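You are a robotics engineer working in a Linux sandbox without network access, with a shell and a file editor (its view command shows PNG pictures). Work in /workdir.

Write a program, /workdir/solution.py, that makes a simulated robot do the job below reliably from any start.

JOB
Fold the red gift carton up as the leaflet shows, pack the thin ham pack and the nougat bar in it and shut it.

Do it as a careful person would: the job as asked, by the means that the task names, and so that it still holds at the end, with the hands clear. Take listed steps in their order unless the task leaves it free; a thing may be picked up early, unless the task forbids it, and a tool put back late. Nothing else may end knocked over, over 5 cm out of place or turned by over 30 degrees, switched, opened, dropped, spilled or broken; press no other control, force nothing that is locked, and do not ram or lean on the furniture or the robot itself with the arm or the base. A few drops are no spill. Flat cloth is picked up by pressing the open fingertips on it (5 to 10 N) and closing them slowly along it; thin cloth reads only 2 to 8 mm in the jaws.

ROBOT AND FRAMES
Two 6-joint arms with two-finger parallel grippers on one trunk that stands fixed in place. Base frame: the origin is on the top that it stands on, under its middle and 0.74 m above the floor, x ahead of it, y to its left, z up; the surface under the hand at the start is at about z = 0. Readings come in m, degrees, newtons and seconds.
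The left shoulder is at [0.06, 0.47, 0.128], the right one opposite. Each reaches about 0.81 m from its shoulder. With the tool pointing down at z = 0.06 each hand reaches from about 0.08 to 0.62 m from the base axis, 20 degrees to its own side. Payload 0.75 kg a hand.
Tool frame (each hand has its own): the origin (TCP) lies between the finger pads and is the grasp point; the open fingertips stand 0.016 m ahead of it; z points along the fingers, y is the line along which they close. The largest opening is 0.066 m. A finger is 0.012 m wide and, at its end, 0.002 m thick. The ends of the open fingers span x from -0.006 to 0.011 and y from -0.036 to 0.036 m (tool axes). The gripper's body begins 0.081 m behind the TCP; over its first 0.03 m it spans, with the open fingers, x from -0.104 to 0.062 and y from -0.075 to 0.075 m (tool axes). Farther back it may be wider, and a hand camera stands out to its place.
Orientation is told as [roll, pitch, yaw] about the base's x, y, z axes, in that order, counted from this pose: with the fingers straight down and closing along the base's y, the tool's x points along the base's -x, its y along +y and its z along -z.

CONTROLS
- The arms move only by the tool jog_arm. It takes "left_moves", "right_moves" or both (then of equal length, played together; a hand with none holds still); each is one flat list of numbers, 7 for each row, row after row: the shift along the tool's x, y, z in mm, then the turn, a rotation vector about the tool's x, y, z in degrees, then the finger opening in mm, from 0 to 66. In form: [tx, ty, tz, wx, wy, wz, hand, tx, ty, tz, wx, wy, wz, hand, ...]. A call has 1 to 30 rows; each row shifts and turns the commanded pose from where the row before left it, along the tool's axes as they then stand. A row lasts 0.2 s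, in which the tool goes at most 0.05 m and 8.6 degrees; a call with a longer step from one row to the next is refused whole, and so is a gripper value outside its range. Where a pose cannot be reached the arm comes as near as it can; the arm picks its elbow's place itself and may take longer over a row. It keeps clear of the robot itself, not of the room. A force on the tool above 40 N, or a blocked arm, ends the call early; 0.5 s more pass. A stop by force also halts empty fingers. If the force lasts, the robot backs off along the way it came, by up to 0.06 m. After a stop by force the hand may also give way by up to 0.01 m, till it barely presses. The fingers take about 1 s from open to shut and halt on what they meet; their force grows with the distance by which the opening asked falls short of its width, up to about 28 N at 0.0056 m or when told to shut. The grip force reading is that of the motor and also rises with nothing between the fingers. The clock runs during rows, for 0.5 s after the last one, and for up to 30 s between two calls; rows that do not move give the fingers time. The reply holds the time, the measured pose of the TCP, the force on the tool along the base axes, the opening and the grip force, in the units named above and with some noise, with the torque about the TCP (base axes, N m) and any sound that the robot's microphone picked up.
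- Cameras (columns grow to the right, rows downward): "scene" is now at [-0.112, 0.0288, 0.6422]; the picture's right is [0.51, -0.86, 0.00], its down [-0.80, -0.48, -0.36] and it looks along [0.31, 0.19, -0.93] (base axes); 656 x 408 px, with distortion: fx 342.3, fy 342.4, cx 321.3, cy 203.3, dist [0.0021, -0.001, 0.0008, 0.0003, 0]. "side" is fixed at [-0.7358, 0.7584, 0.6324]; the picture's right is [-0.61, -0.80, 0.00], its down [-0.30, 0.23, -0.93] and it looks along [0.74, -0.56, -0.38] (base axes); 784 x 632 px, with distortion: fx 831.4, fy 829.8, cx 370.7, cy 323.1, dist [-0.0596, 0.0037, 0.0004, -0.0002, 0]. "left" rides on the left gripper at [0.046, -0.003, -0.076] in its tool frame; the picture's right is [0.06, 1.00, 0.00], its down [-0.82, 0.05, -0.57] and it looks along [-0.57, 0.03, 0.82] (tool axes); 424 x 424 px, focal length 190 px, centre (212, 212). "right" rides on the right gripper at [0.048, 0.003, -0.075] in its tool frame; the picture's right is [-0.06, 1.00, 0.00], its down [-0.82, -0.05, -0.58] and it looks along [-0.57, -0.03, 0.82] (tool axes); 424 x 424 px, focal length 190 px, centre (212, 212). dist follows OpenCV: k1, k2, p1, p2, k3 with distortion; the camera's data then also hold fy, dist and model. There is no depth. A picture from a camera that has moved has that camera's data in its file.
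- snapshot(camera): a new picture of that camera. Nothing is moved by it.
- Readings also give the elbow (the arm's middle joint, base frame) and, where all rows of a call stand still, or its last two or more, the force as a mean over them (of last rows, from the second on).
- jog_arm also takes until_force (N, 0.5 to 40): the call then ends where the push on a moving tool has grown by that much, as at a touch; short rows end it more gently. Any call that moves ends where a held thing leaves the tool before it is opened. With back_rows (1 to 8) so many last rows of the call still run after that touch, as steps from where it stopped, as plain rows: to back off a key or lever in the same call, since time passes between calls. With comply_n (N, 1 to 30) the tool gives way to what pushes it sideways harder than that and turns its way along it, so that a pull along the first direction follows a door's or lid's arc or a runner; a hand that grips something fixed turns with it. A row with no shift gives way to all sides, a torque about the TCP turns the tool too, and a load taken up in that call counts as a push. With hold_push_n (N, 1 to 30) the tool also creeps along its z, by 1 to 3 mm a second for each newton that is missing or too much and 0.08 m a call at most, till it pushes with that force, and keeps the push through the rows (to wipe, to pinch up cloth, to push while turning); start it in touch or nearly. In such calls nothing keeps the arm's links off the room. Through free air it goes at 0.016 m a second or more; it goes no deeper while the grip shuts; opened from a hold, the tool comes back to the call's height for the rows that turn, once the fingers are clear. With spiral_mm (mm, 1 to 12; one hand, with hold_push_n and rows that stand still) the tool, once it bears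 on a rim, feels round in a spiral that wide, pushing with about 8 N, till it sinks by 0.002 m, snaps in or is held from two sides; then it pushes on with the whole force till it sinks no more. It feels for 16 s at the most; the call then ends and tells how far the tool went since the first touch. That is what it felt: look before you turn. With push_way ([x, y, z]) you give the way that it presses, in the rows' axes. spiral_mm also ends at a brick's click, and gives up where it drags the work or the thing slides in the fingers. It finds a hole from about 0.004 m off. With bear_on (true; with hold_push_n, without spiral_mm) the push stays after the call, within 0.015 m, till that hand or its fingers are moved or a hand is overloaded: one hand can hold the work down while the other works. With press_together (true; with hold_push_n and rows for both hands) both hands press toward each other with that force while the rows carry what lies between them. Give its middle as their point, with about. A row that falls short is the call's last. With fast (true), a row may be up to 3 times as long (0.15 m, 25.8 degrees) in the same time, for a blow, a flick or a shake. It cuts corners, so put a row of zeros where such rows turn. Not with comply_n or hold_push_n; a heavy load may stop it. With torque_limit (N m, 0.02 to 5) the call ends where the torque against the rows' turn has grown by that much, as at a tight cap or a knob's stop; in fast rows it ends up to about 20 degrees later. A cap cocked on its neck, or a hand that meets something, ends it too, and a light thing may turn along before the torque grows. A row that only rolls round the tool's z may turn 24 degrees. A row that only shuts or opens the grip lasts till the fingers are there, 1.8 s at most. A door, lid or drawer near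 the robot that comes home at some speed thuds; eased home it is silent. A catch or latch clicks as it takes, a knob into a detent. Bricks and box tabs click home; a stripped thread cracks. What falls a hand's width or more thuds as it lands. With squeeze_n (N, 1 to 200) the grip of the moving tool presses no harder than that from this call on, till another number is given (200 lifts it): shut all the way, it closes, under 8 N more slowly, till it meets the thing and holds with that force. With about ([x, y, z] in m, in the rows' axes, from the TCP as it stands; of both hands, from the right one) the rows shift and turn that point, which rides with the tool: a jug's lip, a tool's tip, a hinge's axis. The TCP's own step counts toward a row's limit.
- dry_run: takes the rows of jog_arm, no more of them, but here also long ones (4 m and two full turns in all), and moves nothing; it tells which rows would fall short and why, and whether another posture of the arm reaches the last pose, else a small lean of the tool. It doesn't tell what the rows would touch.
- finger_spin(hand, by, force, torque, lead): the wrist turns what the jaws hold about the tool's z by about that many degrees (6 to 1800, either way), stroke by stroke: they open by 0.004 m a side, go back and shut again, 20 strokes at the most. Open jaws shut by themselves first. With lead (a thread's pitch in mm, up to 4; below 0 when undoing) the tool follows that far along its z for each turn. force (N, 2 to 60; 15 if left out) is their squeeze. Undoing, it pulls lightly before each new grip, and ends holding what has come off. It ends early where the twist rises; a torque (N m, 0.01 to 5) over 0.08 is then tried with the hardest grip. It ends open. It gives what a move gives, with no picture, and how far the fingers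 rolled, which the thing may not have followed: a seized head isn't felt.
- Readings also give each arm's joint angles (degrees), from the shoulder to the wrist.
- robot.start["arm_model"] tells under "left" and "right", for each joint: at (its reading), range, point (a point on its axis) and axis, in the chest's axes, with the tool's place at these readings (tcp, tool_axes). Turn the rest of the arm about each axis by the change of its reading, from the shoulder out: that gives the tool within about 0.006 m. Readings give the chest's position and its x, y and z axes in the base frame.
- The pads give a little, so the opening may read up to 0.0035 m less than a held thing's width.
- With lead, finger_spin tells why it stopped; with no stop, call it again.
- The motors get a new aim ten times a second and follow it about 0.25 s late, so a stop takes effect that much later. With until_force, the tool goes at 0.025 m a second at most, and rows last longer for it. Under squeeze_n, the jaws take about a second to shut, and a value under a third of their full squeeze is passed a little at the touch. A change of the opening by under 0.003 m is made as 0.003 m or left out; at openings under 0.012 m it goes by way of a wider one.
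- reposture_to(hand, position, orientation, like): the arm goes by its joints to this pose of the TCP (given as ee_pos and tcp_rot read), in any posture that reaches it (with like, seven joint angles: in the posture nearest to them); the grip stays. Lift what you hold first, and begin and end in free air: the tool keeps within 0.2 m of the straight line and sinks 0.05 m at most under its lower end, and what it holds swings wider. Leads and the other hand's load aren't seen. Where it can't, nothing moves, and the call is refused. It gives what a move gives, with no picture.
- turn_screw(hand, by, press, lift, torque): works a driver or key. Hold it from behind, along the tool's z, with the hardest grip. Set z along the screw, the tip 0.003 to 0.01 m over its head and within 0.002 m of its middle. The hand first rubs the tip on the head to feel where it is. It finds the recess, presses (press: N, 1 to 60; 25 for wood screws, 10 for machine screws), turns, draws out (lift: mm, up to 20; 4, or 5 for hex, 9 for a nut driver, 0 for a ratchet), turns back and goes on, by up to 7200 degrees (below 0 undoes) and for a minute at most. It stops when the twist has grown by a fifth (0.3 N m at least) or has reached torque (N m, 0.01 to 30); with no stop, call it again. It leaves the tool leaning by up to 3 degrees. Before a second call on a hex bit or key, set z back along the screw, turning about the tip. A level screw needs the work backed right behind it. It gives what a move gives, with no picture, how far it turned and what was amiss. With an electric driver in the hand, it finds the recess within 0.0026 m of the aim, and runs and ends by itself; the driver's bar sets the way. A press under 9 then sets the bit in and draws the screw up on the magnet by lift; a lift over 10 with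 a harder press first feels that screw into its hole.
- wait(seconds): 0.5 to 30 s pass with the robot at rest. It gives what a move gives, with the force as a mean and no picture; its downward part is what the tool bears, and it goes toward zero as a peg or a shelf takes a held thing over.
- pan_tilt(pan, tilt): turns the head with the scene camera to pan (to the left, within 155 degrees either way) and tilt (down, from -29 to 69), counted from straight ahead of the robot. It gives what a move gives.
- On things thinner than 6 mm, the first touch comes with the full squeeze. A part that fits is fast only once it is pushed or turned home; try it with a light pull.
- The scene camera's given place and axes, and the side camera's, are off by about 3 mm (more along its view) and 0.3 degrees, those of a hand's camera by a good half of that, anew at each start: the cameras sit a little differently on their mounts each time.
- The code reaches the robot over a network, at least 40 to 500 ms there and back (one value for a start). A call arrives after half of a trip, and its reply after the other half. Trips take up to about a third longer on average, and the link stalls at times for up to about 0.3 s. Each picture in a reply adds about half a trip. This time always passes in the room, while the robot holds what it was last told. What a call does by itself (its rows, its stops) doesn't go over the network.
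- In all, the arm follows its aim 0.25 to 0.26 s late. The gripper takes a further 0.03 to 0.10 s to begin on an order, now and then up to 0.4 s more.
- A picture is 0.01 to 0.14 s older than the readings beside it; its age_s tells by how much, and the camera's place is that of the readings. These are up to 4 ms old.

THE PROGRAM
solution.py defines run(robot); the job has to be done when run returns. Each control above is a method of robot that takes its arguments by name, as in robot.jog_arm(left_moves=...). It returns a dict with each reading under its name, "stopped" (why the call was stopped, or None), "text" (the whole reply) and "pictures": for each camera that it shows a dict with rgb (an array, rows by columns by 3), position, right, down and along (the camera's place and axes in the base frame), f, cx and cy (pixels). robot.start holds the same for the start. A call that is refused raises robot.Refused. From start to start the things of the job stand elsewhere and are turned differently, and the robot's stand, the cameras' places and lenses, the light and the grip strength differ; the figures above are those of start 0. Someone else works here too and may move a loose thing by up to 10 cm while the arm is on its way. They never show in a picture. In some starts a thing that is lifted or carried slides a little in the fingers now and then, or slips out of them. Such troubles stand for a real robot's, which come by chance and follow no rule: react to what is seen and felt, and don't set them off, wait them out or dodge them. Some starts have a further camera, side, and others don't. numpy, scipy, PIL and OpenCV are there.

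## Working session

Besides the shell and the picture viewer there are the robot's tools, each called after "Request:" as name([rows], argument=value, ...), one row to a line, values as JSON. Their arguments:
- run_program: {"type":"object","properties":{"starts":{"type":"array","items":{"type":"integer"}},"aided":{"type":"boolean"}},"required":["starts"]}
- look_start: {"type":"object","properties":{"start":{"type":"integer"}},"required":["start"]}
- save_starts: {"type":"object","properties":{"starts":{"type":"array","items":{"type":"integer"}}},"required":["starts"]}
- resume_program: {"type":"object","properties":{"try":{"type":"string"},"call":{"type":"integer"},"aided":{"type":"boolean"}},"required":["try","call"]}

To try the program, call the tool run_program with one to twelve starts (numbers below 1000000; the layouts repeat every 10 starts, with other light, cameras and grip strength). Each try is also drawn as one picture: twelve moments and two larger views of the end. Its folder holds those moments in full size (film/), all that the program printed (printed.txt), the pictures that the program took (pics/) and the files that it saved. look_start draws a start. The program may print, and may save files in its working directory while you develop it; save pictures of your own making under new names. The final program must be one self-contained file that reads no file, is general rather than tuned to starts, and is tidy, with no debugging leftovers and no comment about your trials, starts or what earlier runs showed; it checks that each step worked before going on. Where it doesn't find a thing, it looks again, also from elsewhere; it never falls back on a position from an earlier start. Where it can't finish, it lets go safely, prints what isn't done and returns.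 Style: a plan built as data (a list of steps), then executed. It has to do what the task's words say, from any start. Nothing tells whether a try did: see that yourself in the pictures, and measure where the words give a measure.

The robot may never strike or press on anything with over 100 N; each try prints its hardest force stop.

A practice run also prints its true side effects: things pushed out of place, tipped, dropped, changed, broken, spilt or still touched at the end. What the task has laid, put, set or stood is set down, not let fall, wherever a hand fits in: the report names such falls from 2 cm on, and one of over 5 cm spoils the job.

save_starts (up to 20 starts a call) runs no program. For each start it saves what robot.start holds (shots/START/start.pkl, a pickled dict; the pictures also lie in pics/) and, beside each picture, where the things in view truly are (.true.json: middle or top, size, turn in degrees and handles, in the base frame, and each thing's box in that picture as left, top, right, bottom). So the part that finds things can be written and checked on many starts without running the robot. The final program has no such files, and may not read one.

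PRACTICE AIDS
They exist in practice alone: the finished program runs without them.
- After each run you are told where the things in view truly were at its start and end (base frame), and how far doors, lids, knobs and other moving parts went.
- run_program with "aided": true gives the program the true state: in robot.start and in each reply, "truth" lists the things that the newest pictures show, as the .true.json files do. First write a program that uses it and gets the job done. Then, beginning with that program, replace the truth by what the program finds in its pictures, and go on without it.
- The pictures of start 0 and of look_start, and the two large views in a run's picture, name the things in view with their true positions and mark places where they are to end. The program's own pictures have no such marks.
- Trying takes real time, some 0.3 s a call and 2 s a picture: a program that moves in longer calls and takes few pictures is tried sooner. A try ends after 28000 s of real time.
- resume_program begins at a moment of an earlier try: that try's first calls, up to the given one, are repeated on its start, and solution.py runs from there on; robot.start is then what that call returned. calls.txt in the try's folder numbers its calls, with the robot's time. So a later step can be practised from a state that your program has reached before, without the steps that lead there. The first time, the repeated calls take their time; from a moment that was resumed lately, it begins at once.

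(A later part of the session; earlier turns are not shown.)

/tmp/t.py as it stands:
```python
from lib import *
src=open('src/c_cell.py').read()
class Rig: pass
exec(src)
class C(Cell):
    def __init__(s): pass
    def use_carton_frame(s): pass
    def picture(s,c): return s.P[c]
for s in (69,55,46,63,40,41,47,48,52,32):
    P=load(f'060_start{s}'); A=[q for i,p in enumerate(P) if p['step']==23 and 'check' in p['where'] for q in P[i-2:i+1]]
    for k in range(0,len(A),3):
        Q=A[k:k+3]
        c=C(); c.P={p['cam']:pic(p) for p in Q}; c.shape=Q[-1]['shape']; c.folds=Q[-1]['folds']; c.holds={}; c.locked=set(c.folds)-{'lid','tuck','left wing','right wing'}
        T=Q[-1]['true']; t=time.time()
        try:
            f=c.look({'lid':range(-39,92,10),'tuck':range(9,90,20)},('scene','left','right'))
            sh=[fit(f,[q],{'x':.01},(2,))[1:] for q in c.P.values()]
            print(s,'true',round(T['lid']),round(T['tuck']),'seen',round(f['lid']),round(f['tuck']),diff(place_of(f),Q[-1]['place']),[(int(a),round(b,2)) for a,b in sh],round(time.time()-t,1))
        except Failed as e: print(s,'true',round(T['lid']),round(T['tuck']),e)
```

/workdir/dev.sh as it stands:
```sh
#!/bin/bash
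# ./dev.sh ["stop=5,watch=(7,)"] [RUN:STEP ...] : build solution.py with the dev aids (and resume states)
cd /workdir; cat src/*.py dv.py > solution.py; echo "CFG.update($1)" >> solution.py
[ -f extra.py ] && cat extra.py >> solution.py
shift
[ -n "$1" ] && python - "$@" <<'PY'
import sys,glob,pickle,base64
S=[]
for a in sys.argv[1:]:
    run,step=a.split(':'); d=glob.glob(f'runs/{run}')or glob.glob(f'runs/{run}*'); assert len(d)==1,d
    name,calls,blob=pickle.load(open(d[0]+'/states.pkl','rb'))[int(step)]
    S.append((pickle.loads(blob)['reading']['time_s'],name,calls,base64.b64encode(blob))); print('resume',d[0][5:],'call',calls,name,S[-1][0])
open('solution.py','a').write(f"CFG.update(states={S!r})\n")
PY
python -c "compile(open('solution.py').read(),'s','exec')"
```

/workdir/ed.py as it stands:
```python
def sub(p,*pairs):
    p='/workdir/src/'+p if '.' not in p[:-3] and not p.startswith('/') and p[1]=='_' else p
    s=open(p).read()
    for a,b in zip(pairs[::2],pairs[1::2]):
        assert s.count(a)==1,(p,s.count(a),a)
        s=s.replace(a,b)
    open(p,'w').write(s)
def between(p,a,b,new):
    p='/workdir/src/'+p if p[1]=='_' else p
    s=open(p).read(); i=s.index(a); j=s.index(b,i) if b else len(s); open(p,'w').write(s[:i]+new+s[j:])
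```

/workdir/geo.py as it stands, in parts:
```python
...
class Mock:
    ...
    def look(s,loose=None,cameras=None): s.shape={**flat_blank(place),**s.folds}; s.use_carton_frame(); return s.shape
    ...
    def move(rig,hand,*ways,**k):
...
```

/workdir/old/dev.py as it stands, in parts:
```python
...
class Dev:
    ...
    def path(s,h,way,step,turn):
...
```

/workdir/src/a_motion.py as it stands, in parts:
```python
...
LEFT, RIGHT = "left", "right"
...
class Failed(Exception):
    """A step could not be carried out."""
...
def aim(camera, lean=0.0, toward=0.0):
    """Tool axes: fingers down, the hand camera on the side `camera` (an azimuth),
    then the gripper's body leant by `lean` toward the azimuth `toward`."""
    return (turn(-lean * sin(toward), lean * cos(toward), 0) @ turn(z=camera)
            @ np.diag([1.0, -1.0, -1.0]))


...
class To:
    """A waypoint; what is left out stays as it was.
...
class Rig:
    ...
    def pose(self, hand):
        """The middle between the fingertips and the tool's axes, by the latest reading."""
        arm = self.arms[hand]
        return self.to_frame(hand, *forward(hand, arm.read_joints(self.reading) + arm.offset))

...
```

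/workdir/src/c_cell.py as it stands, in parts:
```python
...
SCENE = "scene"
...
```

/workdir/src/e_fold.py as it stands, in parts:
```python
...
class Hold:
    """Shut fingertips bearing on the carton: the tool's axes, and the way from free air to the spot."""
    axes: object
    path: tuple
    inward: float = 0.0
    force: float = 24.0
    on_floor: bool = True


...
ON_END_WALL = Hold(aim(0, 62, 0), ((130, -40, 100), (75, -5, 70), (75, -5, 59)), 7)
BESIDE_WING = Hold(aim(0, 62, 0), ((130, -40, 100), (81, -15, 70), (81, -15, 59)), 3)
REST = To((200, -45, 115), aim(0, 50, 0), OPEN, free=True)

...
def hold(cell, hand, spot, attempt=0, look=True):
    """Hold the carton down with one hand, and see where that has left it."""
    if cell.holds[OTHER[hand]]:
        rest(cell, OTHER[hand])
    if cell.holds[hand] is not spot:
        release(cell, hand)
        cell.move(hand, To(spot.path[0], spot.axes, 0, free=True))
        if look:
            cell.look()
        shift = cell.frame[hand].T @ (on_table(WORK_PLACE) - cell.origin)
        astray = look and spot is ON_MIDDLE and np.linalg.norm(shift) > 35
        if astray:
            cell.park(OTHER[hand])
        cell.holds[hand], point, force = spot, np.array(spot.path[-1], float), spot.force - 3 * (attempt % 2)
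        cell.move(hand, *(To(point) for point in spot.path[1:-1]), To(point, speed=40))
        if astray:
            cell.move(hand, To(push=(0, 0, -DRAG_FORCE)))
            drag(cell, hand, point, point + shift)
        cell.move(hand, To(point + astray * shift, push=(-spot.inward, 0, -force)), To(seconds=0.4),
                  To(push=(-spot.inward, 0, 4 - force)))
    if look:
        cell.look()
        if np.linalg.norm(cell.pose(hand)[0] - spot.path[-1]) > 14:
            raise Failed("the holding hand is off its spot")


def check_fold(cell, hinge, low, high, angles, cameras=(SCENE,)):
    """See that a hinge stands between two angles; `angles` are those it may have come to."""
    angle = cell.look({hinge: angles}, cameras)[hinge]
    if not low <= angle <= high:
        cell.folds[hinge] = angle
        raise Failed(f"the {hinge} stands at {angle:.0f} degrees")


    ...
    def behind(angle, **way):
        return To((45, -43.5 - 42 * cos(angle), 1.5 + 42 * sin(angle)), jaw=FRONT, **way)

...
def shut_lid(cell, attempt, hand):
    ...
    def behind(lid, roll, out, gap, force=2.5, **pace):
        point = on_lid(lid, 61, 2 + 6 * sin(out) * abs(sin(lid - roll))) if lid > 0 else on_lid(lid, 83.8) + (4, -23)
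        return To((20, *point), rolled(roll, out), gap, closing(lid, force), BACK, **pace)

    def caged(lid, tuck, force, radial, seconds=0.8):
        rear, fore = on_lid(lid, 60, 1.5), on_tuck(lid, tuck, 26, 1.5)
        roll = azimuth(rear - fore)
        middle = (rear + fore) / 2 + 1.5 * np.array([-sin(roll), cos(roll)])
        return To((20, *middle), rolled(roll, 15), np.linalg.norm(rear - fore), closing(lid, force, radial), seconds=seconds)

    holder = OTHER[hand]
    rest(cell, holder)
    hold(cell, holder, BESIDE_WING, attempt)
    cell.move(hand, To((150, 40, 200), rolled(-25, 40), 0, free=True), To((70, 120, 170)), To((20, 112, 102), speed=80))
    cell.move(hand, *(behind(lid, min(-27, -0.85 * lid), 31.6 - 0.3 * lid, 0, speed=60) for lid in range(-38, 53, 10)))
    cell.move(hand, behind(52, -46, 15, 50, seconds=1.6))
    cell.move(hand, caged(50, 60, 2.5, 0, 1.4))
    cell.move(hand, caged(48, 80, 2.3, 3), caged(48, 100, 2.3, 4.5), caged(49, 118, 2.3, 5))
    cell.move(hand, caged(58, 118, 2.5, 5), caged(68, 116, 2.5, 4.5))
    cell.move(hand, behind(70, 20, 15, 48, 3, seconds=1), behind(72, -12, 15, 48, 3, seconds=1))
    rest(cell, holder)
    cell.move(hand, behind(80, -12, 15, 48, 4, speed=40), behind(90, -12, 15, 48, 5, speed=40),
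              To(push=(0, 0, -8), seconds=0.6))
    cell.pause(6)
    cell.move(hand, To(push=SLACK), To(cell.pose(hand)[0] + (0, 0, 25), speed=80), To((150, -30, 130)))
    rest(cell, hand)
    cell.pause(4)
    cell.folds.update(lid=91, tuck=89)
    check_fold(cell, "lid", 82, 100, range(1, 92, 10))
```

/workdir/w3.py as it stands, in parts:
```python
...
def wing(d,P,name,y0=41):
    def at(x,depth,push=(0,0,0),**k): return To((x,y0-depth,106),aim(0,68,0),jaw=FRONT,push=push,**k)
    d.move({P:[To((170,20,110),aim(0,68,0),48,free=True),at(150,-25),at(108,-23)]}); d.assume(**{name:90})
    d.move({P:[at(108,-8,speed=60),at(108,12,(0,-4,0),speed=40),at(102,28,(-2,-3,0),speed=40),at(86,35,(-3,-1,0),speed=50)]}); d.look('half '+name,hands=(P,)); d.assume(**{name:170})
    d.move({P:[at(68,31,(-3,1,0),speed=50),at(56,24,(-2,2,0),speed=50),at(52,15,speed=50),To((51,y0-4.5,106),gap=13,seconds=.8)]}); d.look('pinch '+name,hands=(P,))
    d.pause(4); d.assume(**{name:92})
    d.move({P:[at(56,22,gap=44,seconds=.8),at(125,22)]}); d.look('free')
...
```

```bash
cd /workdir && sed -i "s/{'lid':range(-39,92,10),'tuck':range(9,90,20)},('scene','left','right')/{'lid':range(1,92,10)},('scene','left','right')/" /tmp/t.py && python - < /tmp/t.py | cut -c1-140
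python - <<'EOF'
from ed import *
sub('e_fold.py','''    angle = cell.look({hinge: angles}, cameras)[hinge]
    if not low <= angle <= high:
        cell.folds[hinge] = angle
        raise Failed(f"the {hinge} stands at {angle:.0f} degrees")
''','''    shape = cell.look({hinge: angles}, cameras)
    if not low <= shape[hinge] <= high:
        cell.folds.update({key: shape[key] for key in cell.folds}, back=shape["back"] + shape["floor"])
        raise Failed(f"the {hinge} stands at {shape[hinge]:.0f} degrees")
''',
'''    """Shut fingertips bearing on the carton: the tool's axes, and the way from free air to the spot."""
    axes: object
    path: tuple
    inward: float = 0.0
    force: float = 24.0
''','''    """Fingertips bearing on the carton: the tool's axes, and the way from free air to the spot."""
    axes: object
    path: tuple
    inward: float = 0.0
    force: float = 24.0
    gap: float = 0.0
''',
'''BESIDE_WING = Hold(aim(0, 62, 0), ((130, -40, 100), (81, -15, 70), (81, -15, 59)), 3)
''','''# With the end wall's outer edge between the jaws, no finger can stray into the way of a wing.
ON_END_EDGE = Hold(aim(-90, 62, 0), ((135, -30, 95), (102, -15, 59), (82, -15, 56), (81.5, -15, 51)), 2, gap=12)
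''',
'To(spot.path[0], spot.axes, 0, free=True)','To(spot.path[0], spot.axes, 2 * spot.gap, free=True)',
'''To(point, speed=40))
        if astray:''','''To(point, gap=spot.gap, speed=40))
        if astray:''',
'hold(cell, holder, BESIDE_WING, attempt)','hold(cell, holder, ON_END_EDGE, attempt)',
'''    check_fold(cell, "lid", 82, 100, range(1, 92, 10))''','''    check_fold(cell, "lid", 82, 100, range(1, 92, 10), (SCENE, LEFT, RIGHT))''')
EOF
cat geo.py | head -80; python geo.py -q from=23 | tail -20
```

```text
69 true 52 42 seen 51 93 [ 4.9 -4.2 -0.9] [(149, np.float64(0.9)), (89, np.float64(0.62)), (144, np.float64(0.97))] 0.4
55 true 45 52 seen 44 104 [ 1.8 -2.6 -0.6] [(119, np.float64(0.83)), (122, np.float64(0.93)), (129, np.float64(0.85))] 1.2
55 true 52 42 seen 50 45 [ 1.7 -1.4 -0.7] [(110, np.float64(0.74)), (150, np.float64(0.68)), (127, np.float64(0.89))] 4.2
46 true -4 73 seen -3 74 [ 3.9 -0.8  0.2] [(126, np.float64(0.89)), (133, np.float64(0.92)), (151, np.float64(0.88))] 2.9
63 true 92 88 seen 92 89 [-3.9  1.2  0.3] [(111, np.float64(0.85)), (113, np.float64(0.82)), (116, np.float64(0.84))] 0.3
40 true 92 88 seen 91 89 [-2.1  3.2  1.2] [(116, np.float64(0.77)), (97, np.float64(0.83)), (115, np.float64(0.86))] 0.3
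41 true 92 88 seen 92 84 [ 4.7  0.  -0.2] [(140, np.float64(0.79)), (134, np.float64(0.76)), (140, np.float64(0.92))] 2.0
47 true 92 88 seen 92 89 [ 4.1 -2.2 -0. ] [(110, np.float64(0.91)), (109, np.float64(0.76)), (123, np.float64(0.87))] 0.3
48 true 92 88 seen 87 89 [2.3 2.3 0. ] [(139, np.float64(0.79)), (136, np.float64(0.88)), (115, np.float64(0.85))] 0.3
52 true 92 88 seen 91 85 [ 2.4  1.9 -0.3] [(116, np.float64(0.71)), (126, np.float64(0.85)), (135, np.float64(0.89))] 2.0
32 true 92 88 seen 92 89 [ 4.5  1.  -1. ] [(65, np.float64(0.46)), (115, np.float64(0.91)), (133, np.float64(0.93))] 0.3
"kinematic stand-in with clearances:  python geo.py [x y yaw] [-v -q -f -a] [from=N to=N]"
import sys,pickle,json,runpy,os,numpy as np,cv2
from scipy.spatial import cKDTree, ConvexHull
import glob
for f_ in sorted(glob.glob('/workdir/src/*.py')): exec(compile(open(f_).read(),os.path.basename(f_),'exec'))
np.set_printoptions(precision=1,suppress=True,linewidth=200)
def box(x,y,z): return np.array([[a,b,c] for a in x for b in y for c in z],float)
def grip_parts(w):
    P={}
    for s,n in ((1,'fingerA'),(-1,'fingerB')):
        P[n]=np.vstack([box((-3,9),(s*w/2,s*(w/2+1.5)),(16,)),box((-22,22),(s*(w/2+4.2),s*(w/2+25)),(-35,)),box((-28,26),(s*(w/2+5.3),s*(w/2+25)),(-48,)),box((-26,16),(s*(w/2+5.3),s*(w/2+25)),(-70,))])
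    P['rail']=box((-26,16),(-76,76),(-96,-70)); P['cam']=box((30,63),(-21,21),(-100,-68)); P['motor']=box((-40,12),(-20,20),(-132,-96)); P['dummy']=box((-116,-60),(-21,21),(-136,-95)); P['wrist']=box((-30,30),(-30,30),(-215,-132))
    return {k:v-FINGERTIP for k,v in P.items()}
_c={}
def cloud(V,step=3.):
    key=(V.round(1).tobytes(),step)
    if key not in _c:
        out=[]
        for a,b,c in V[ConvexHull(V,qhull_options='QJ').simplices]:
            n=int(max(np.linalg.norm(b-a),np.linalg.norm(c-a),np.linalg.norm(c-b))/step)+1; i,j=np.mgrid[:n+1,:n+1]; m=i+j<=n
            out.append(a+np.outer(i[m]/n,b-a)+np.outer(j[m]/n,c-a))
        P=np.vstack(out); _c[key]=P[np.unique((P/step*1.3).round(),axis=0,return_index=True)[1]]
    return _c[key]
PAN=[('floor',None,None,None,[(-85.6,-43.5),(85.6,-43.5),(85.6,43.5),(-85.6,43.5)]),
 ('F','floor',(0,-43.5),(-1,0),[(-82.3,-43.5),(-82.3,-96.3),(82.3,-96.3),(82.3,-43.5)]),('B','floor',(0,43.5),(1,0),[(-82.3,43.5),(-82.3,96.5),(82.3,96.5),(82.3,43.5)]),
 ('lid','B',(0,96.5),(1,0),[(-74.3,96.5),(-74.3,180.3),(74.3,180.3),(74.3,96.5)]),('tuck','lid',(0,180.3),(1,0),[(-70,180.3),(-69,210),(-63,223),(-55,227),(55,227),(63,223),(69,210),(70,180.3)])]
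for s,n in ((-1,'L'),(1,'R')):
    m=lambda P:[(s*x,y) for x,y in P]; ear=[(82.3,47),(118,47),(122.5,52),(122,80),(98,94),(82.3,96.3)]
    PAN+=[(n+'fe','F',(s*82.3,0),(0,-s),m([(x,-y) for x,y in ear])),(n+'be','B',(s*82.3,0),(0,-s),m(ear)),(n+'o','floor',(s*85.6,0),(0,-s),m([(85.6,-45),(138.7,-45),(138.7,45),(85.6,45)])),
     (n+'t',n+'o',(s*138.7,0),(0,-s),m([(138.7,-41),(145.5,-41),(145.5,41),(138.7,41)])),(n+'i',n+'t',(s*145.5,0),(0,-s),m([(145.5,-41),(197,-38),(197,38),(145.5,41)])),
     (n+'w','lid',(s*74.3,0),(0,-s),m([(74.3,99),(85,101),(100,113),(112,128),(118,140),(118,160),(74.3,175)]))]
def carton(ang,place):
    T={None:(turn(z=place[2]),np.array([place[0],place[1],0.]))}; out={}
    for n,par,piv,ax,poly in PAN:
        R,t=T[par]
        if piv: r=turn(*(np.r_[ax,0]*ang.get(n,0))); p=np.r_[piv,1.5]; R,t=R@r,t+R@(p-r@p)
        T[n]=R,t; out[n]=(np.array([[x,y,z] for x,y in poly for z in (0,3.)]),R,t)
    return out
def depth(V,P):
    "signed distance bound of points P to hull V"
    key=V.round(1).tobytes()
    if key not in _c: _c[key]=np.unique(ConvexHull(V).equations.round(4),axis=0)
    E=_c[key]; return (P@E[:,:3].T+E[:,3]).max(1).min()
def clearances(poses,gaps,ang,place,lim=8):
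    out={}; G={}
    for h,(p,R) in poses.items(): G[h]={k:(V,cloud(V,2. if k[0]=='f' else 6.)@R.T+p) for k,V in grip_parts(round(gaps[h]/2)*2).items()}
    C=carton(ang,place)
    for h in G:
        for k,(V,P) in G[h].items():
            n=h[0]+'.'+k; out[n,'table']=P[:,2].min(); out[n,'post']=(np.hypot(P[:,0]+P[:,2]*.15,P[:,1])-np.where(P[:,2]<80,52,25)).min()
            for m,(W,R,t) in C.items():
                Q=(P-t)@R
                if np.all(Q.min(0)<W.max(0)+lim) and np.all(Q.max(0)>W.min(0)-lim): out[n,m]=depth(W,Q)
    if len(G)==2:
        p,R=poses[RIGHT]
        for k,(V,P) in G[LEFT].items():
            Q=(P-p)@R
            for m,(W,_) in G[RIGHT].items():
                if np.all(Q.min(0)<W.max(0)+30) and np.all(Q.max(0)>W.min(0)-30): out['l.'+k,'r.'+m]=depth(W,Q)-15
    return {k:v for k,v in out.items() if v<lim}
def draw(poses,gaps,ang,place,views=((0,89),(0,0),(90,0),(35,30)),size=330,scale=.75):
    F=[]; Rc=turn(z=place[2]); c=np.array([place[0],place[1],0])
    for m,(W,R,t) in carton(ang,place).items(): F.append((W@R.T+t,(60,60,220)))
    for h,(p,R) in poses.items():
        for k,V in grip_parts(gaps[h]).items(): F.append((V@R.T+p,(200,120,60) if h==LEFT else (60,160,60)))
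    ims=[]
    for az,el in views:
        im=np.full((size,size,3),255,np.uint8); M=turn(x=el-90)@turn(z=-az); T=[]
        for V,col in F:
            U=((V-c)@Rc-[0,20,80])@M.T; H=ConvexHull(U,qhull_options='QJ')
            T+=[(U[s],col,e) for s,e in zip(H.simplices,H.equations) if e[2]>0]
        zb=np.full((size,size),-1e9)
        for U,col,e in T:
            m=np.zeros((size,size),np.uint8); cv2.fillConvexPoly(m,np.c_[size/2+U[:,0]*scale,size/2-U[:,1]*scale].round().astype(np.int32),1); y,x=np.nonzero(m)
            z=np.clip(-(e[0]*(x-size/2)/scale+e[1]*(size/2-y)/scale+e[3])/max(e[2],1e-3),U[:,2].min(),U[:,2].max()); k=z>zb[y,x]; zb[y[k],x[k]]=z[k]; im[y[k],x[k]]=np.array(col)*(.65+.35*(e[:3]@[.4,.6,.7]))
        ims.append(im)
    return np.hstack(ims)
class Refused(Exception): pass
SHORT={'front':'F','back':'B','lid':'lid','tuck':'tuck'}
for s_ in ('left','right'):
([], 86, 29, array([94.4, 20.7, 30.8, 59.5, 19.4, 64.1]))
```

```bash
cd /workdir && python - <<'EOF'
from ed import *
sub('e_fold.py','''    cell.move(hand, behind(52, -46, 15, 50, seconds=1.6))
''','''    if np.linalg.norm(cell.pose(hand)[0] - behind(52, -44, 16, 0).point) > 11:
        raise Failed("something stops the lid")
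    cell.move(hand, behind(52, -46, 15, 50, seconds=1.6))
''',
'''    check_fold(cell, "lid", 82, 100, range(1, 92, 10), (SCENE, LEFT, RIGHT))''','''    check_fold(cell, "lid", 82, 100, range(1, 92, 10), (SCENE, LEFT, RIGHT))
    check_fold(cell, "tuck", 75, 105, range(9, 90, 20), (SCENE, LEFT, RIGHT))''')
EOF
python geo.py from=23 | tail -22; ./dev.sh "steps=1,watch=(12,),cams=('side','scene'),split=1,attempts=1" 060_start44:12 060_start45:12 060_start55:23 060_start69:23 060_start46:23; ls runs/060_start44/pics | grep -c side;  ls runs/060_start45/pics | grep -c side
```

```text
23 shut the lid
([], 86, 29, array([94.4, 20.7, 30.8, 59.5, 19.4, 64.1]))
resume 060_start44 call 253 close the right end 727.4
resume 060_start45 call 241 close the right end 622.3
resume 060_start55 call 398 shut the lid 1011.7
resume 060_start69 call 427 shut the lid 1102.2
resume 060_start46 call 417 shut the lid 1026.5
2
2
```

```bash
cd /workdir && sed -n 80,140p geo.py | cut -c1-260; for y in -100 -78; do python geo.py 300 0 $y -q from=23 | tail -3; done; python geo.py 250 -30 -97 -q from=23 | tail -3
```

```text
for s_ in ('left','right'):
    for n_,k_ in (('front ear','fe'),('back ear','be'),('outer wall','o'),('wall top','t'),('inner wall','i'),('wing','w')): SHORT[s_+' '+n_]=s_[0].upper()+k_
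class Mock:
    Refused=Refused
    def __init__(s,n):
        s.start=pickle.load(open(f'/workdir/shots/{n}/start.pkl','rb')); s.t=0; s.n=0; s.rig=None; s.bad=[]
        s.q={h:np.delete(s.start[h+'_joint angles'],2)*JOINT_SIGN[h] for h in SIDE}; s.o={h:66. for h in SIDE}; s.cmd={h:forward(h,s.q[h]) for h in SIDE}; s.text=''
    def rep(s):
        s.n+=1; r=dict(stopped=None,text=s.text,pictures={},time_s=round(s.t,1))
        for h in SIDE:
            q=s.rig.arms[h].q-s.rig.arms[h].offset if s.rig else s.q[h]; p,R=forward(h,q); r[h+'_ee_pos']=list((p-R@FINGERTIP)/1000); r[h+'_tcp_rot']=list(Rotation.from_matrix(R@POINTING_DOWN).as_euler('xyz',degrees=True))
            r[h+'_wrist_force']=[0,0,0];r[h+'_wrist_torque']=[0,0,0];r[h+'_gripper_width']=max(8,s.o[h])/1000;r[h+'_gripper_force']=0
            r[h+'_joint angles']=list(np.insert(q*JOINT_SIGN[h],2,0))
        return r
    def jog_arm(s,left_moves=None,right_moves=None,**k):
        for h,m in ((LEFT,left_moves),(RIGHT,right_moves)):
            if m is None: continue
            m=np.reshape(m,(-1,7)); assert len(m)<=30
            for row in m:
                assert np.linalg.norm(row[:3])<=50 and np.linalg.norm(row[3:6])<=8.6 and 0<=row[6]<=66.0001,(h,row)
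                p,R=s.cmd[h]; R2=R@turn(*row[3:6]); s.cmd[h]=(p-R@FINGERTIP+R@row[:3]+R2@FINGERTIP,R2); W=np.array([7,4,8,7,4,7]); JOINT_LOW[:]-=W; JOINT_HIGH[:]+=W; q=inverse(h,*s.cmd[h]); JOINT_LOW[:]+=W; JOINT_HIGH[:]-=W
                if q is None: s.bad.append((h,s.cmd[h][0].round()))
                else: s.q[h]=q
                s.o[h]=row[6]
        s.t+=.7+.2*len(left_moves or right_moves)/7; return s.rep()
    def reposture_to(s,hand,position,orientation,like=None):
        R=Rotation.from_euler('xyz',orientation,degrees=True).as_matrix()@POINTING_DOWN; s.cmd[hand]=(np.array(position)*1000+R@FINGERTIP,R); return s.rep()
    def snapshot(s,camera): s.t+=.4; return dict(pictures={camera:s.start['pictures'][camera]})
    def pan_tilt(s,**k): return s.rep()
    def wait(s,seconds): s.t+=seconds; return s.rep()
def where():
    f=sys._getframe(2); o=[]
    while f.f_code.co_filename.endswith(('_motion.py','_cell.py','_table.py','_fold.py','_plan.py')): o.append(f'{f.f_code.co_name}:{f.f_lineno}'); f=f.f_back
    return '<'.join(o[:3])
_cm=Arm.command; _mv=Rig.move
def simulate(place,first=6,last=99,clear=True,verbose=False,goods={'ham pack':(90,255,90),'nougat bar':(90,-255,90)},offs=None):
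    m=Mock(0); cell=Cell(m); m.rig=cell; shots=[]; trace=[]; lim=np.full(6,999.)
    for h in SIDE:
        if offs is not None: cell.arms[h].offset=offs[h]; cell.arms[h].adopt(cell.reading)
    def look(s,loose=None,cameras=None): s.shape={**flat_blank(place),**s.folds}; s.use_carton_frame(); return s.shape
    Cell.look=look; G=globals(); G['check_grip']=G['check_fold']=lambda *a:None; G['offset_of']=lambda *a:0.; G['goods_picture']=lambda c,p:p; G['slide_blank']=lambda *a:None; Rig.has_room=lambda *a:True
    Cell.picture=lambda s,c:None
    Goods.find=lambda s,p,mid,reach,*a:(1,np.array(goods[s.name],float)) if reach!=45 else (0,None)
    cell.places={g:np.array(goods[g.name],float) for g in (HAM,NOUGAT)}
    real=_cm
    def command(a,q,push): trace.append((q.copy(),a.gap)); return real(a,q,push)
    def move(rig,hand,*ways,**k):
        trace.clear(); before=(rig.arms[hand].q,rig.arms[hand].gap); Arm.command=command
        try: _mv(rig,hand,*ways,**k)
        finally: Arm.command=real
        tr=[before]+trace; n=len(tr); worst={}; w=where(); ang={SHORT[k]:v for k,v in rig.folds.items() if k in SHORT}; o=OTHER[hand]
        Q=np.array([t[0] for t in tr]); np.minimum(lim,np.minimum(Q-JOINT_LOW,JOINT_HIGH-Q).min(0),out=lim)
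        for i in (list(range(1,n,2))+[n-1]) if clear else [n-1]:
            P={hand:forward(hand,tr[i][0]),o:forward(o,rig.arms[o].q)}; W={hand:tr[i][1],o:rig.arms[o].gap}
            if clear:
                for k,v in clearances(P,W,ang,place).items():
                    if v<worst.get(k,(99,))[0]: worst[k]=(v,i)
        free=any(x.free for x in ways)
        skip=lambda k: 'finger' in k[0] and not k[1].startswith('r.') and k[1]!='post' and '-f' not in sys.argv and not free
        out=' '.join(f'{a}/{b}:{v:.0f}@{i}' for (a,b),(v,i) in worst.items() if not skip((a,b)) and (a[0]==hand[0] or b.startswith('r.')) and (v<5 or '-a' in sys.argv or b.startswith('r.')))
        if out or verbose: print(f'  {len(shots)} {w} {hand[0]} n={n-1}{" free" if free else ""}',out,*([tr[-1][0].round().astype(int)] if verbose else []))
([], 87, 29, array([91.7, 28.7, 26.2, 80.5, 19.4, 58.7]))
([], 89, 30, array([97.5, 11.6, 12.4, 35.3,  9.9, 57.8]))
([], 87, 29, array([85.8, 38.1, 19. , 65.2, 19.4, 65.6]))
```

Request:
resume_program(try="060_start44", call=253, aided=true)

```text
start 44: the program ran to its end; ended at 825 s after 106 calls; force stops 0; side effects: none; picture: runs/061_start44/film.png
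truly, at the start (base frame, m): red gift carton middle [0.231, 0.181, 0.002], turned 82.0 degrees; thin ham pack middle [0.265, 0.525, 0.009], turned -87.0 degrees; red gift carton inside top [0.227, 0.181, 0.003], turned 82.0 degrees; nougat bar middle [0.285, -0.136, 0.008], turned -24.0 degrees; sealing ring middle [0.31, -0.49, 0.005], turned -90.0 degrees; barrel lid middle [0.31, -0.405, 0.014], turned -90.0 degrees; nozzle holder middle [0.312, -0.572, 0.016], turned -80.0 degrees; round nozzle middle [0.215, -0.437, 0.029], turned -90.0 degrees; star nozzle middle [0.215, -0.502, 0.029], turned -90.0 degrees; nozzle block middle [0.215, -0.532, 0.027], turned -90.0 degrees; flat nozzle middle [0.215, -0.567, 0.029], turned -90.0 degrees; red gift carton right inner wall middle [0.254, 0.351, 0.002], turned to -0.0 degrees (shut 90.0, open 0.0); red gift carton right wall top middle [0.25, 0.322, 0.002], turned to -0.0 degrees (shut 90.0, open 0.0); red gift carton right front ear middle [0.312, 0.272, 0.002], turned to -0.0 degrees (shut 90.0, open 0.0); red gift carton right outer wall middle [0.246, 0.292, 0.002], turned to -0.0 degrees (shut 90.0, open 0.0); red gift carton right back ear middle [0.177, 0.29, 0.002], turned to 0.0 degrees (shut 90.0, open 0.0)
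truly, at the end (base frame, m): red gift carton middle [0.301, -0.007, 0.002], turned -87.0 degrees; thin ham pack middle [0.265, 0.525, 0.009], turned -87.0 degrees; red gift carton inside top [0.305, -0.006, 0.003], turned -87.0 degrees; nougat bar middle [0.083, -0.254, 0.008], turned 90.0 degrees; barrel lid middle [0.31, -0.405, 0.014], turned -90.0 degrees; round nozzle middle [0.215, -0.437, 0.029], turned -90.0 degrees; sealing ring middle [0.31, -0.49, 0.005], turned -90.0 degrees; star nozzle middle [0.215, -0.502, 0.029], turned -90.0 degrees; red gift carton right inner wall middle [0.308, -0.138, 0.041], turned to 91.1 degrees (shut 90.0, open 0.0); red gift carton left inner wall middle [0.292, 0.164, 0.003], turned to 0.0 degrees (shut 90.0, open 0.0); red gift carton right wall top middle [0.309, -0.147, 0.017], turned to 10.3 degrees (shut 90.0, open 0.0); red gift carton right lid wing middle [0.377, -0.096, 0.092], turned to -0.0 degrees (shut 90.0, open 0.0); red gift carton left lid wing middle [0.366, 0.09, 0.092], turned to -0.0 degrees (shut 90.0, open 0.0); red gift carton left wall top middle [0.293, 0.135, 0.002], turned to 0.8 degrees (shut 90.0, open 0.0); nozzle block middle [0.215, -0.532, 0.027], turned -90.0 degrees; red gift carton right outer wall middle [0.307, -0.118, 0.008], turned to 14.9 degrees (shut 90.0, open 0.0)
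truly, parts that move: red gift carton right inner wall turns from 90 (shut) to 0 (open) degrees: -0 at the start, -0 to 154.2 on the way, 91.1 at the end; red gift carton right wall top turns from 90 (shut) to 0 (open) degrees: -0 at the start, -0.1 to 25.4 on the way, 10.3 at the end; red gift carton right front ear turns from 90 (shut) to 0 (open) degrees: -0 at the start, -22.8 to 158.8 on the way, 90.7 at the end; red gift carton right outer wall turns from 90 (shut) to 0 (open) degrees: -0 at the start, -0.1 to 92.1 on the way, 14.9 at the end; red gift carton right back ear turns from 90 (shut) to 0 (open) degrees: 0 at the start, -1.1 to 159.8 on the way, 91.1 at the end; red gift carton front wall turns from 90 (shut) to 0 (open) degrees: 0 at the start, 0 to 144.3 on the way, 84.9 at the end; red gift carton right lid wing turns from 90 (shut) to 0 (open) degrees: 0 at the start, -0.1 to 0.2 on the way, -0 at the end; red gift carton back wall turns from 90 (shut) to 0 (open) degrees: -0 at the start, -0.1 to 85.8 on the way, 69.6 at the end
NOT DONE close the right end
```

Request:
resume_program(try="060_start45", call=241, aided=true)

```text
start 45: the program ran to its end; ended at 711 s after 123 calls; force stops 0; side effects: gift is still touched; picture: runs/062_start45/film.png
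truly, at the start (base frame, m): red gift carton middle [0.352, 0.146, 0.002], turned -37.0 degrees; thin ham pack middle [0.128, 0.218, 0.009], turned 68.0 degrees; red gift carton inside top [0.355, 0.149, 0.003], turned -37.0 degrees; nougat bar middle [0.291, -0.198, 0.008], turned 113.0 degrees; red gift carton right front ear middle [0.391, 0.03, 0.002], turned to -0.0 degrees (shut 90.0, open 0.0); red gift carton front wall middle [0.31, 0.09, 0.002], turned to 0.0 degrees (shut 90.0, open 0.0); red gift carton right outer wall middle [0.442, 0.077, 0.002], turned to -0.0 degrees (shut 90.0, open 0.0); red gift carton right wall top middle [0.465, 0.059, 0.002], turned to -0.0 degrees (shut 90.0, open 0.0); red gift carton right inner wall middle [0.488, 0.041, 0.002], turned to -0.0 degrees (shut 90.0, open 0.0); red gift carton right back ear middle [0.474, 0.138, 0.002], turned to 0.0 degrees (shut 90.0, open 0.0); red gift carton left front ear middle [0.231, 0.153, 0.002], turned to -0.0 degrees (shut 90.0, open 0.0); red gift carton left outer wall middle [0.263, 0.214, 0.002], turned to -0.0 degrees (shut 90.0, open 0.0); red gift carton left wall top middle [0.24, 0.232, 0.002], turned to -0.0 degrees (shut 90.0, open 0.0); red gift carton left inner wall middle [0.216, 0.25, 0.002], turned to -0.0 degrees (shut 90.0, open 0.0); red gift carton left back ear middle [0.314, 0.261, 0.002], turned to 0.0 degrees (shut 90.0, open 0.0); red gift carton back wall middle [0.395, 0.201, 0.002], turned to -0.0 degrees (shut 90.0, open 0.0)
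truly, at the end (base frame, m): red gift carton middle [0.31, -0.006, 0.002], turned -85.0 degrees; thin ham pack middle [0.086, 0.249, 0.009], turned 90.0 degrees; red gift carton inside top [0.314, -0.005, 0.003], turned -85.0 degrees; nougat bar middle [0.093, -0.254, 0.008], turned 91.0 degrees; red gift carton left outer wall middle [0.301, 0.106, 0.002], turned to 1.0 degrees (shut 90.0, open 0.0); red gift carton left front ear middle [0.254, 0.09, 0.026], turned to -11.8 degrees (shut 90.0, open 0.0); red gift carton left back ear middle [0.353, 0.099, 0.025], turned to -1.0 degrees (shut 90.0, open 0.0); red gift carton left wall top middle [0.299, 0.136, 0.003], turned to 0.4 degrees (shut 90.0, open 0.0); red gift carton left inner wall middle [0.296, 0.165, 0.003], turned to 0.0 degrees (shut 90.0, open 0.0); red gift carton front wall middle [0.266, -0.009, 0.028], turned to 88.6 degrees (shut 90.0, open 0.0); red gift carton left lid wing middle [0.366, 0.092, 0.094], turned to -0.0 degrees (shut 90.0, open 0.0); red gift carton back wall middle [0.361, -0.002, 0.027], turned to 73.4 degrees (shut 90.0, open 0.0); red gift carton lid middle [0.374, -0.001, 0.094], turned to 9.8 degrees (shut 90.0, open 0.0); red gift carton right wall top middle [0.317, -0.088, 0.054], turned to 94.4 degrees (shut 90.0, open 0.0); red gift carton right lid wing middle [0.381, -0.094, 0.094], turned to -0.0 degrees (shut 90.0, open 0.0); red gift carton right inner wall middle [0.317, -0.084, 0.028], turned to 84.9 degrees (shut 90.0, open 0.0)
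truly, parts that move: red gift carton right front ear turns from 90 (shut) to 0 (open) degrees: -0 at the start, -27.2 to 161.3 on the way, 89.3 at the end; red gift carton front wall turns from 90 (shut) to 0 (open) degrees: 0 at the start, 0 to 145.9 on the way, 88.6 at the end; red gift carton right outer wall turns from 90 (shut) to 0 (open) degrees: -0 at the start, -0 to 91.8 on the way, 89.4 at the end; red gift carton right wall top turns from 90 (shut) to 0 (open) degrees: -0 at the start, -0.1 to 94.4 on the way, 94.4 at the end; red gift carton right inner wall turns from 90 (shut) to 0 (open) degrees: -0 at the start, -0 to 109 on the way, 84.9 at the end; red gift carton right back ear turns from 90 (shut) to 0 (open) degrees: 0 at the start, -1.2 to 152.9 on the way, 89.2 at the end; red gift carton left front ear turns from 90 (shut) to 0 (open) degrees: -0 at the start, -27.2 to -0 on the way, -11.8 at the end; red gift carton left outer wall turns from 90 (shut) to 0 (open) degrees: -0 at the start, -0.2 to 3.2 on the way, 1 at the end
```

Request:
resume_program(try="060_start55", call=398, aided=true)

```text
start 55: the program ran to its end; ended at 1090 s after 33 calls; force stops 0; side effects: none; picture: runs/063_start55/film.png
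truly, at the start (base frame, m): red gift carton middle [0.352, 0.146, 0.002], turned -37.0 degrees; thin ham pack middle [0.128, 0.218, 0.009], turned 68.0 degrees; red gift carton inside top [0.355, 0.149, 0.003], turned -37.0 degrees; nougat bar middle [0.291, -0.198, 0.008], turned 113.0 degrees; red gift carton right front ear middle [0.391, 0.03, 0.002], turned to -0.0 degrees (shut 90.0, open 0.0); red gift carton front wall middle [0.31, 0.09, 0.002], turned to 0.0 degrees (shut 90.0, open 0.0); red gift carton right outer wall middle [0.442, 0.077, 0.002], turned to -0.0 degrees (shut 90.0, open 0.0); red gift carton right wall top middle [0.465, 0.059, 0.002], turned to -0.0 degrees (shut 90.0, open 0.0); red gift carton right inner wall middle [0.488, 0.041, 0.002], turned to -0.0 degrees (shut 90.0, open 0.0); red gift carton left back ear middle [0.314, 0.261, 0.002], turned to 0.0 degrees (shut 90.0, open 0.0); red gift carton left lid wing middle [0.363, 0.312, 0.002], turned to 0.0 degrees (shut 90.0, open 0.0); red gift carton left outer wall middle [0.263, 0.214, 0.002], turned to -0.0 degrees (shut 90.0, open 0.0); red gift carton left wall top middle [0.24, 0.232, 0.002], turned to -0.0 degrees (shut 90.0, open 0.0); red gift carton left inner wall middle [0.216, 0.25, 0.002], turned to -0.0 degrees (shut 90.0, open 0.0); red gift carton right back ear middle [0.474, 0.138, 0.002], turned to 0.0 degrees (shut 90.0, open 0.0); red gift carton back wall middle [0.395, 0.201, 0.002], turned to -0.0 degrees (shut 90.0, open 0.0)
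truly, at the end (base frame, m): red gift carton middle [0.322, -0.016, 0.002], turned -86.0 degrees; thin ham pack middle [0.328, -0.02, 0.012], turned 95.0 degrees; red gift carton inside top [0.326, -0.015, 0.003], turned -86.0 degrees; nougat bar middle [0.328, -0.012, 0.028], turned 94.0 degrees; barrel lid middle [0.31, -0.505, 0.014], turned -90.0 degrees; red gift carton right wall top middle [0.329, -0.098, 0.054], turned to 93.1 degrees (shut 90.0, open 0.0); round nozzle middle [0.215, -0.538, 0.029], turned -90.0 degrees; red gift carton right outer wall middle [0.329, -0.101, 0.028], turned to 89.5 degrees (shut 90.0, open 0.0); red gift carton right front ear middle [0.303, -0.1, 0.027], turned to 89.3 degrees (shut 90.0, open 0.0); red gift carton right inner wall middle [0.328, -0.094, 0.028], turned to 86.2 degrees (shut 90.0, open 0.0); red gift carton right lid wing middle [0.33, -0.089, 0.034], turned to 91.5 degrees (shut 90.0, open 0.0); red gift carton right back ear middle [0.353, -0.096, 0.026], turned to 89.3 degrees (shut 90.0, open 0.0); red gift carton left wall top middle [0.316, 0.067, 0.054], turned to 94.0 degrees (shut 90.0, open 0.0); red gift carton left outer wall middle [0.316, 0.07, 0.028], turned to 89.5 degrees (shut 90.0, open 0.0); sealing ring middle [0.31, -0.59, 0.005], turned -90.0 degrees; red gift carton left front ear middle [0.29, 0.065, 0.027], turned to 89.3 degrees (shut 90.0, open 0.0)
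truly, parts that move: red gift carton right front ear turns from 90 (shut) to 0 (open) degrees: -0 at the start, -27.6 to 156 on the way, 89.3 at the end; red gift carton front wall turns from 90 (shut) to 0 (open) degrees: 0 at the start, 0 to 146.1 on the way, 89 at the end; red gift carton right outer wall turns from 90 (shut) to 0 (open) degrees: -0 at the start, -0.1 to 90.5 on the way, 89.5 at the end; red gift carton right wall top turns from 90 (shut) to 0 (open) degrees: -0 at the start, -0.1 to 94.8 on the way, 93.1 at the end; red gift carton right inner wall turns from 90 (shut) to 0 (open) degrees: -0 at the start, -0 to 109.7 on the way, 86.2 at the end; red gift carton left back ear turns from 90 (shut) to 0 (open) degrees: 0 at the start, -4.2 to 162.9 on the way, 89.3 at the end; red gift carton left lid wing turns from 90 (shut) to 0 (open) degrees: 0 at the start, -0.1 to 160.7 on the way, 92.6 at the end; red gift carton left outer wall turns from 90 (shut) to 0 (open) degrees: -0 at the start, -0.2 to 90.5 on the way, 89.5 at the end
```

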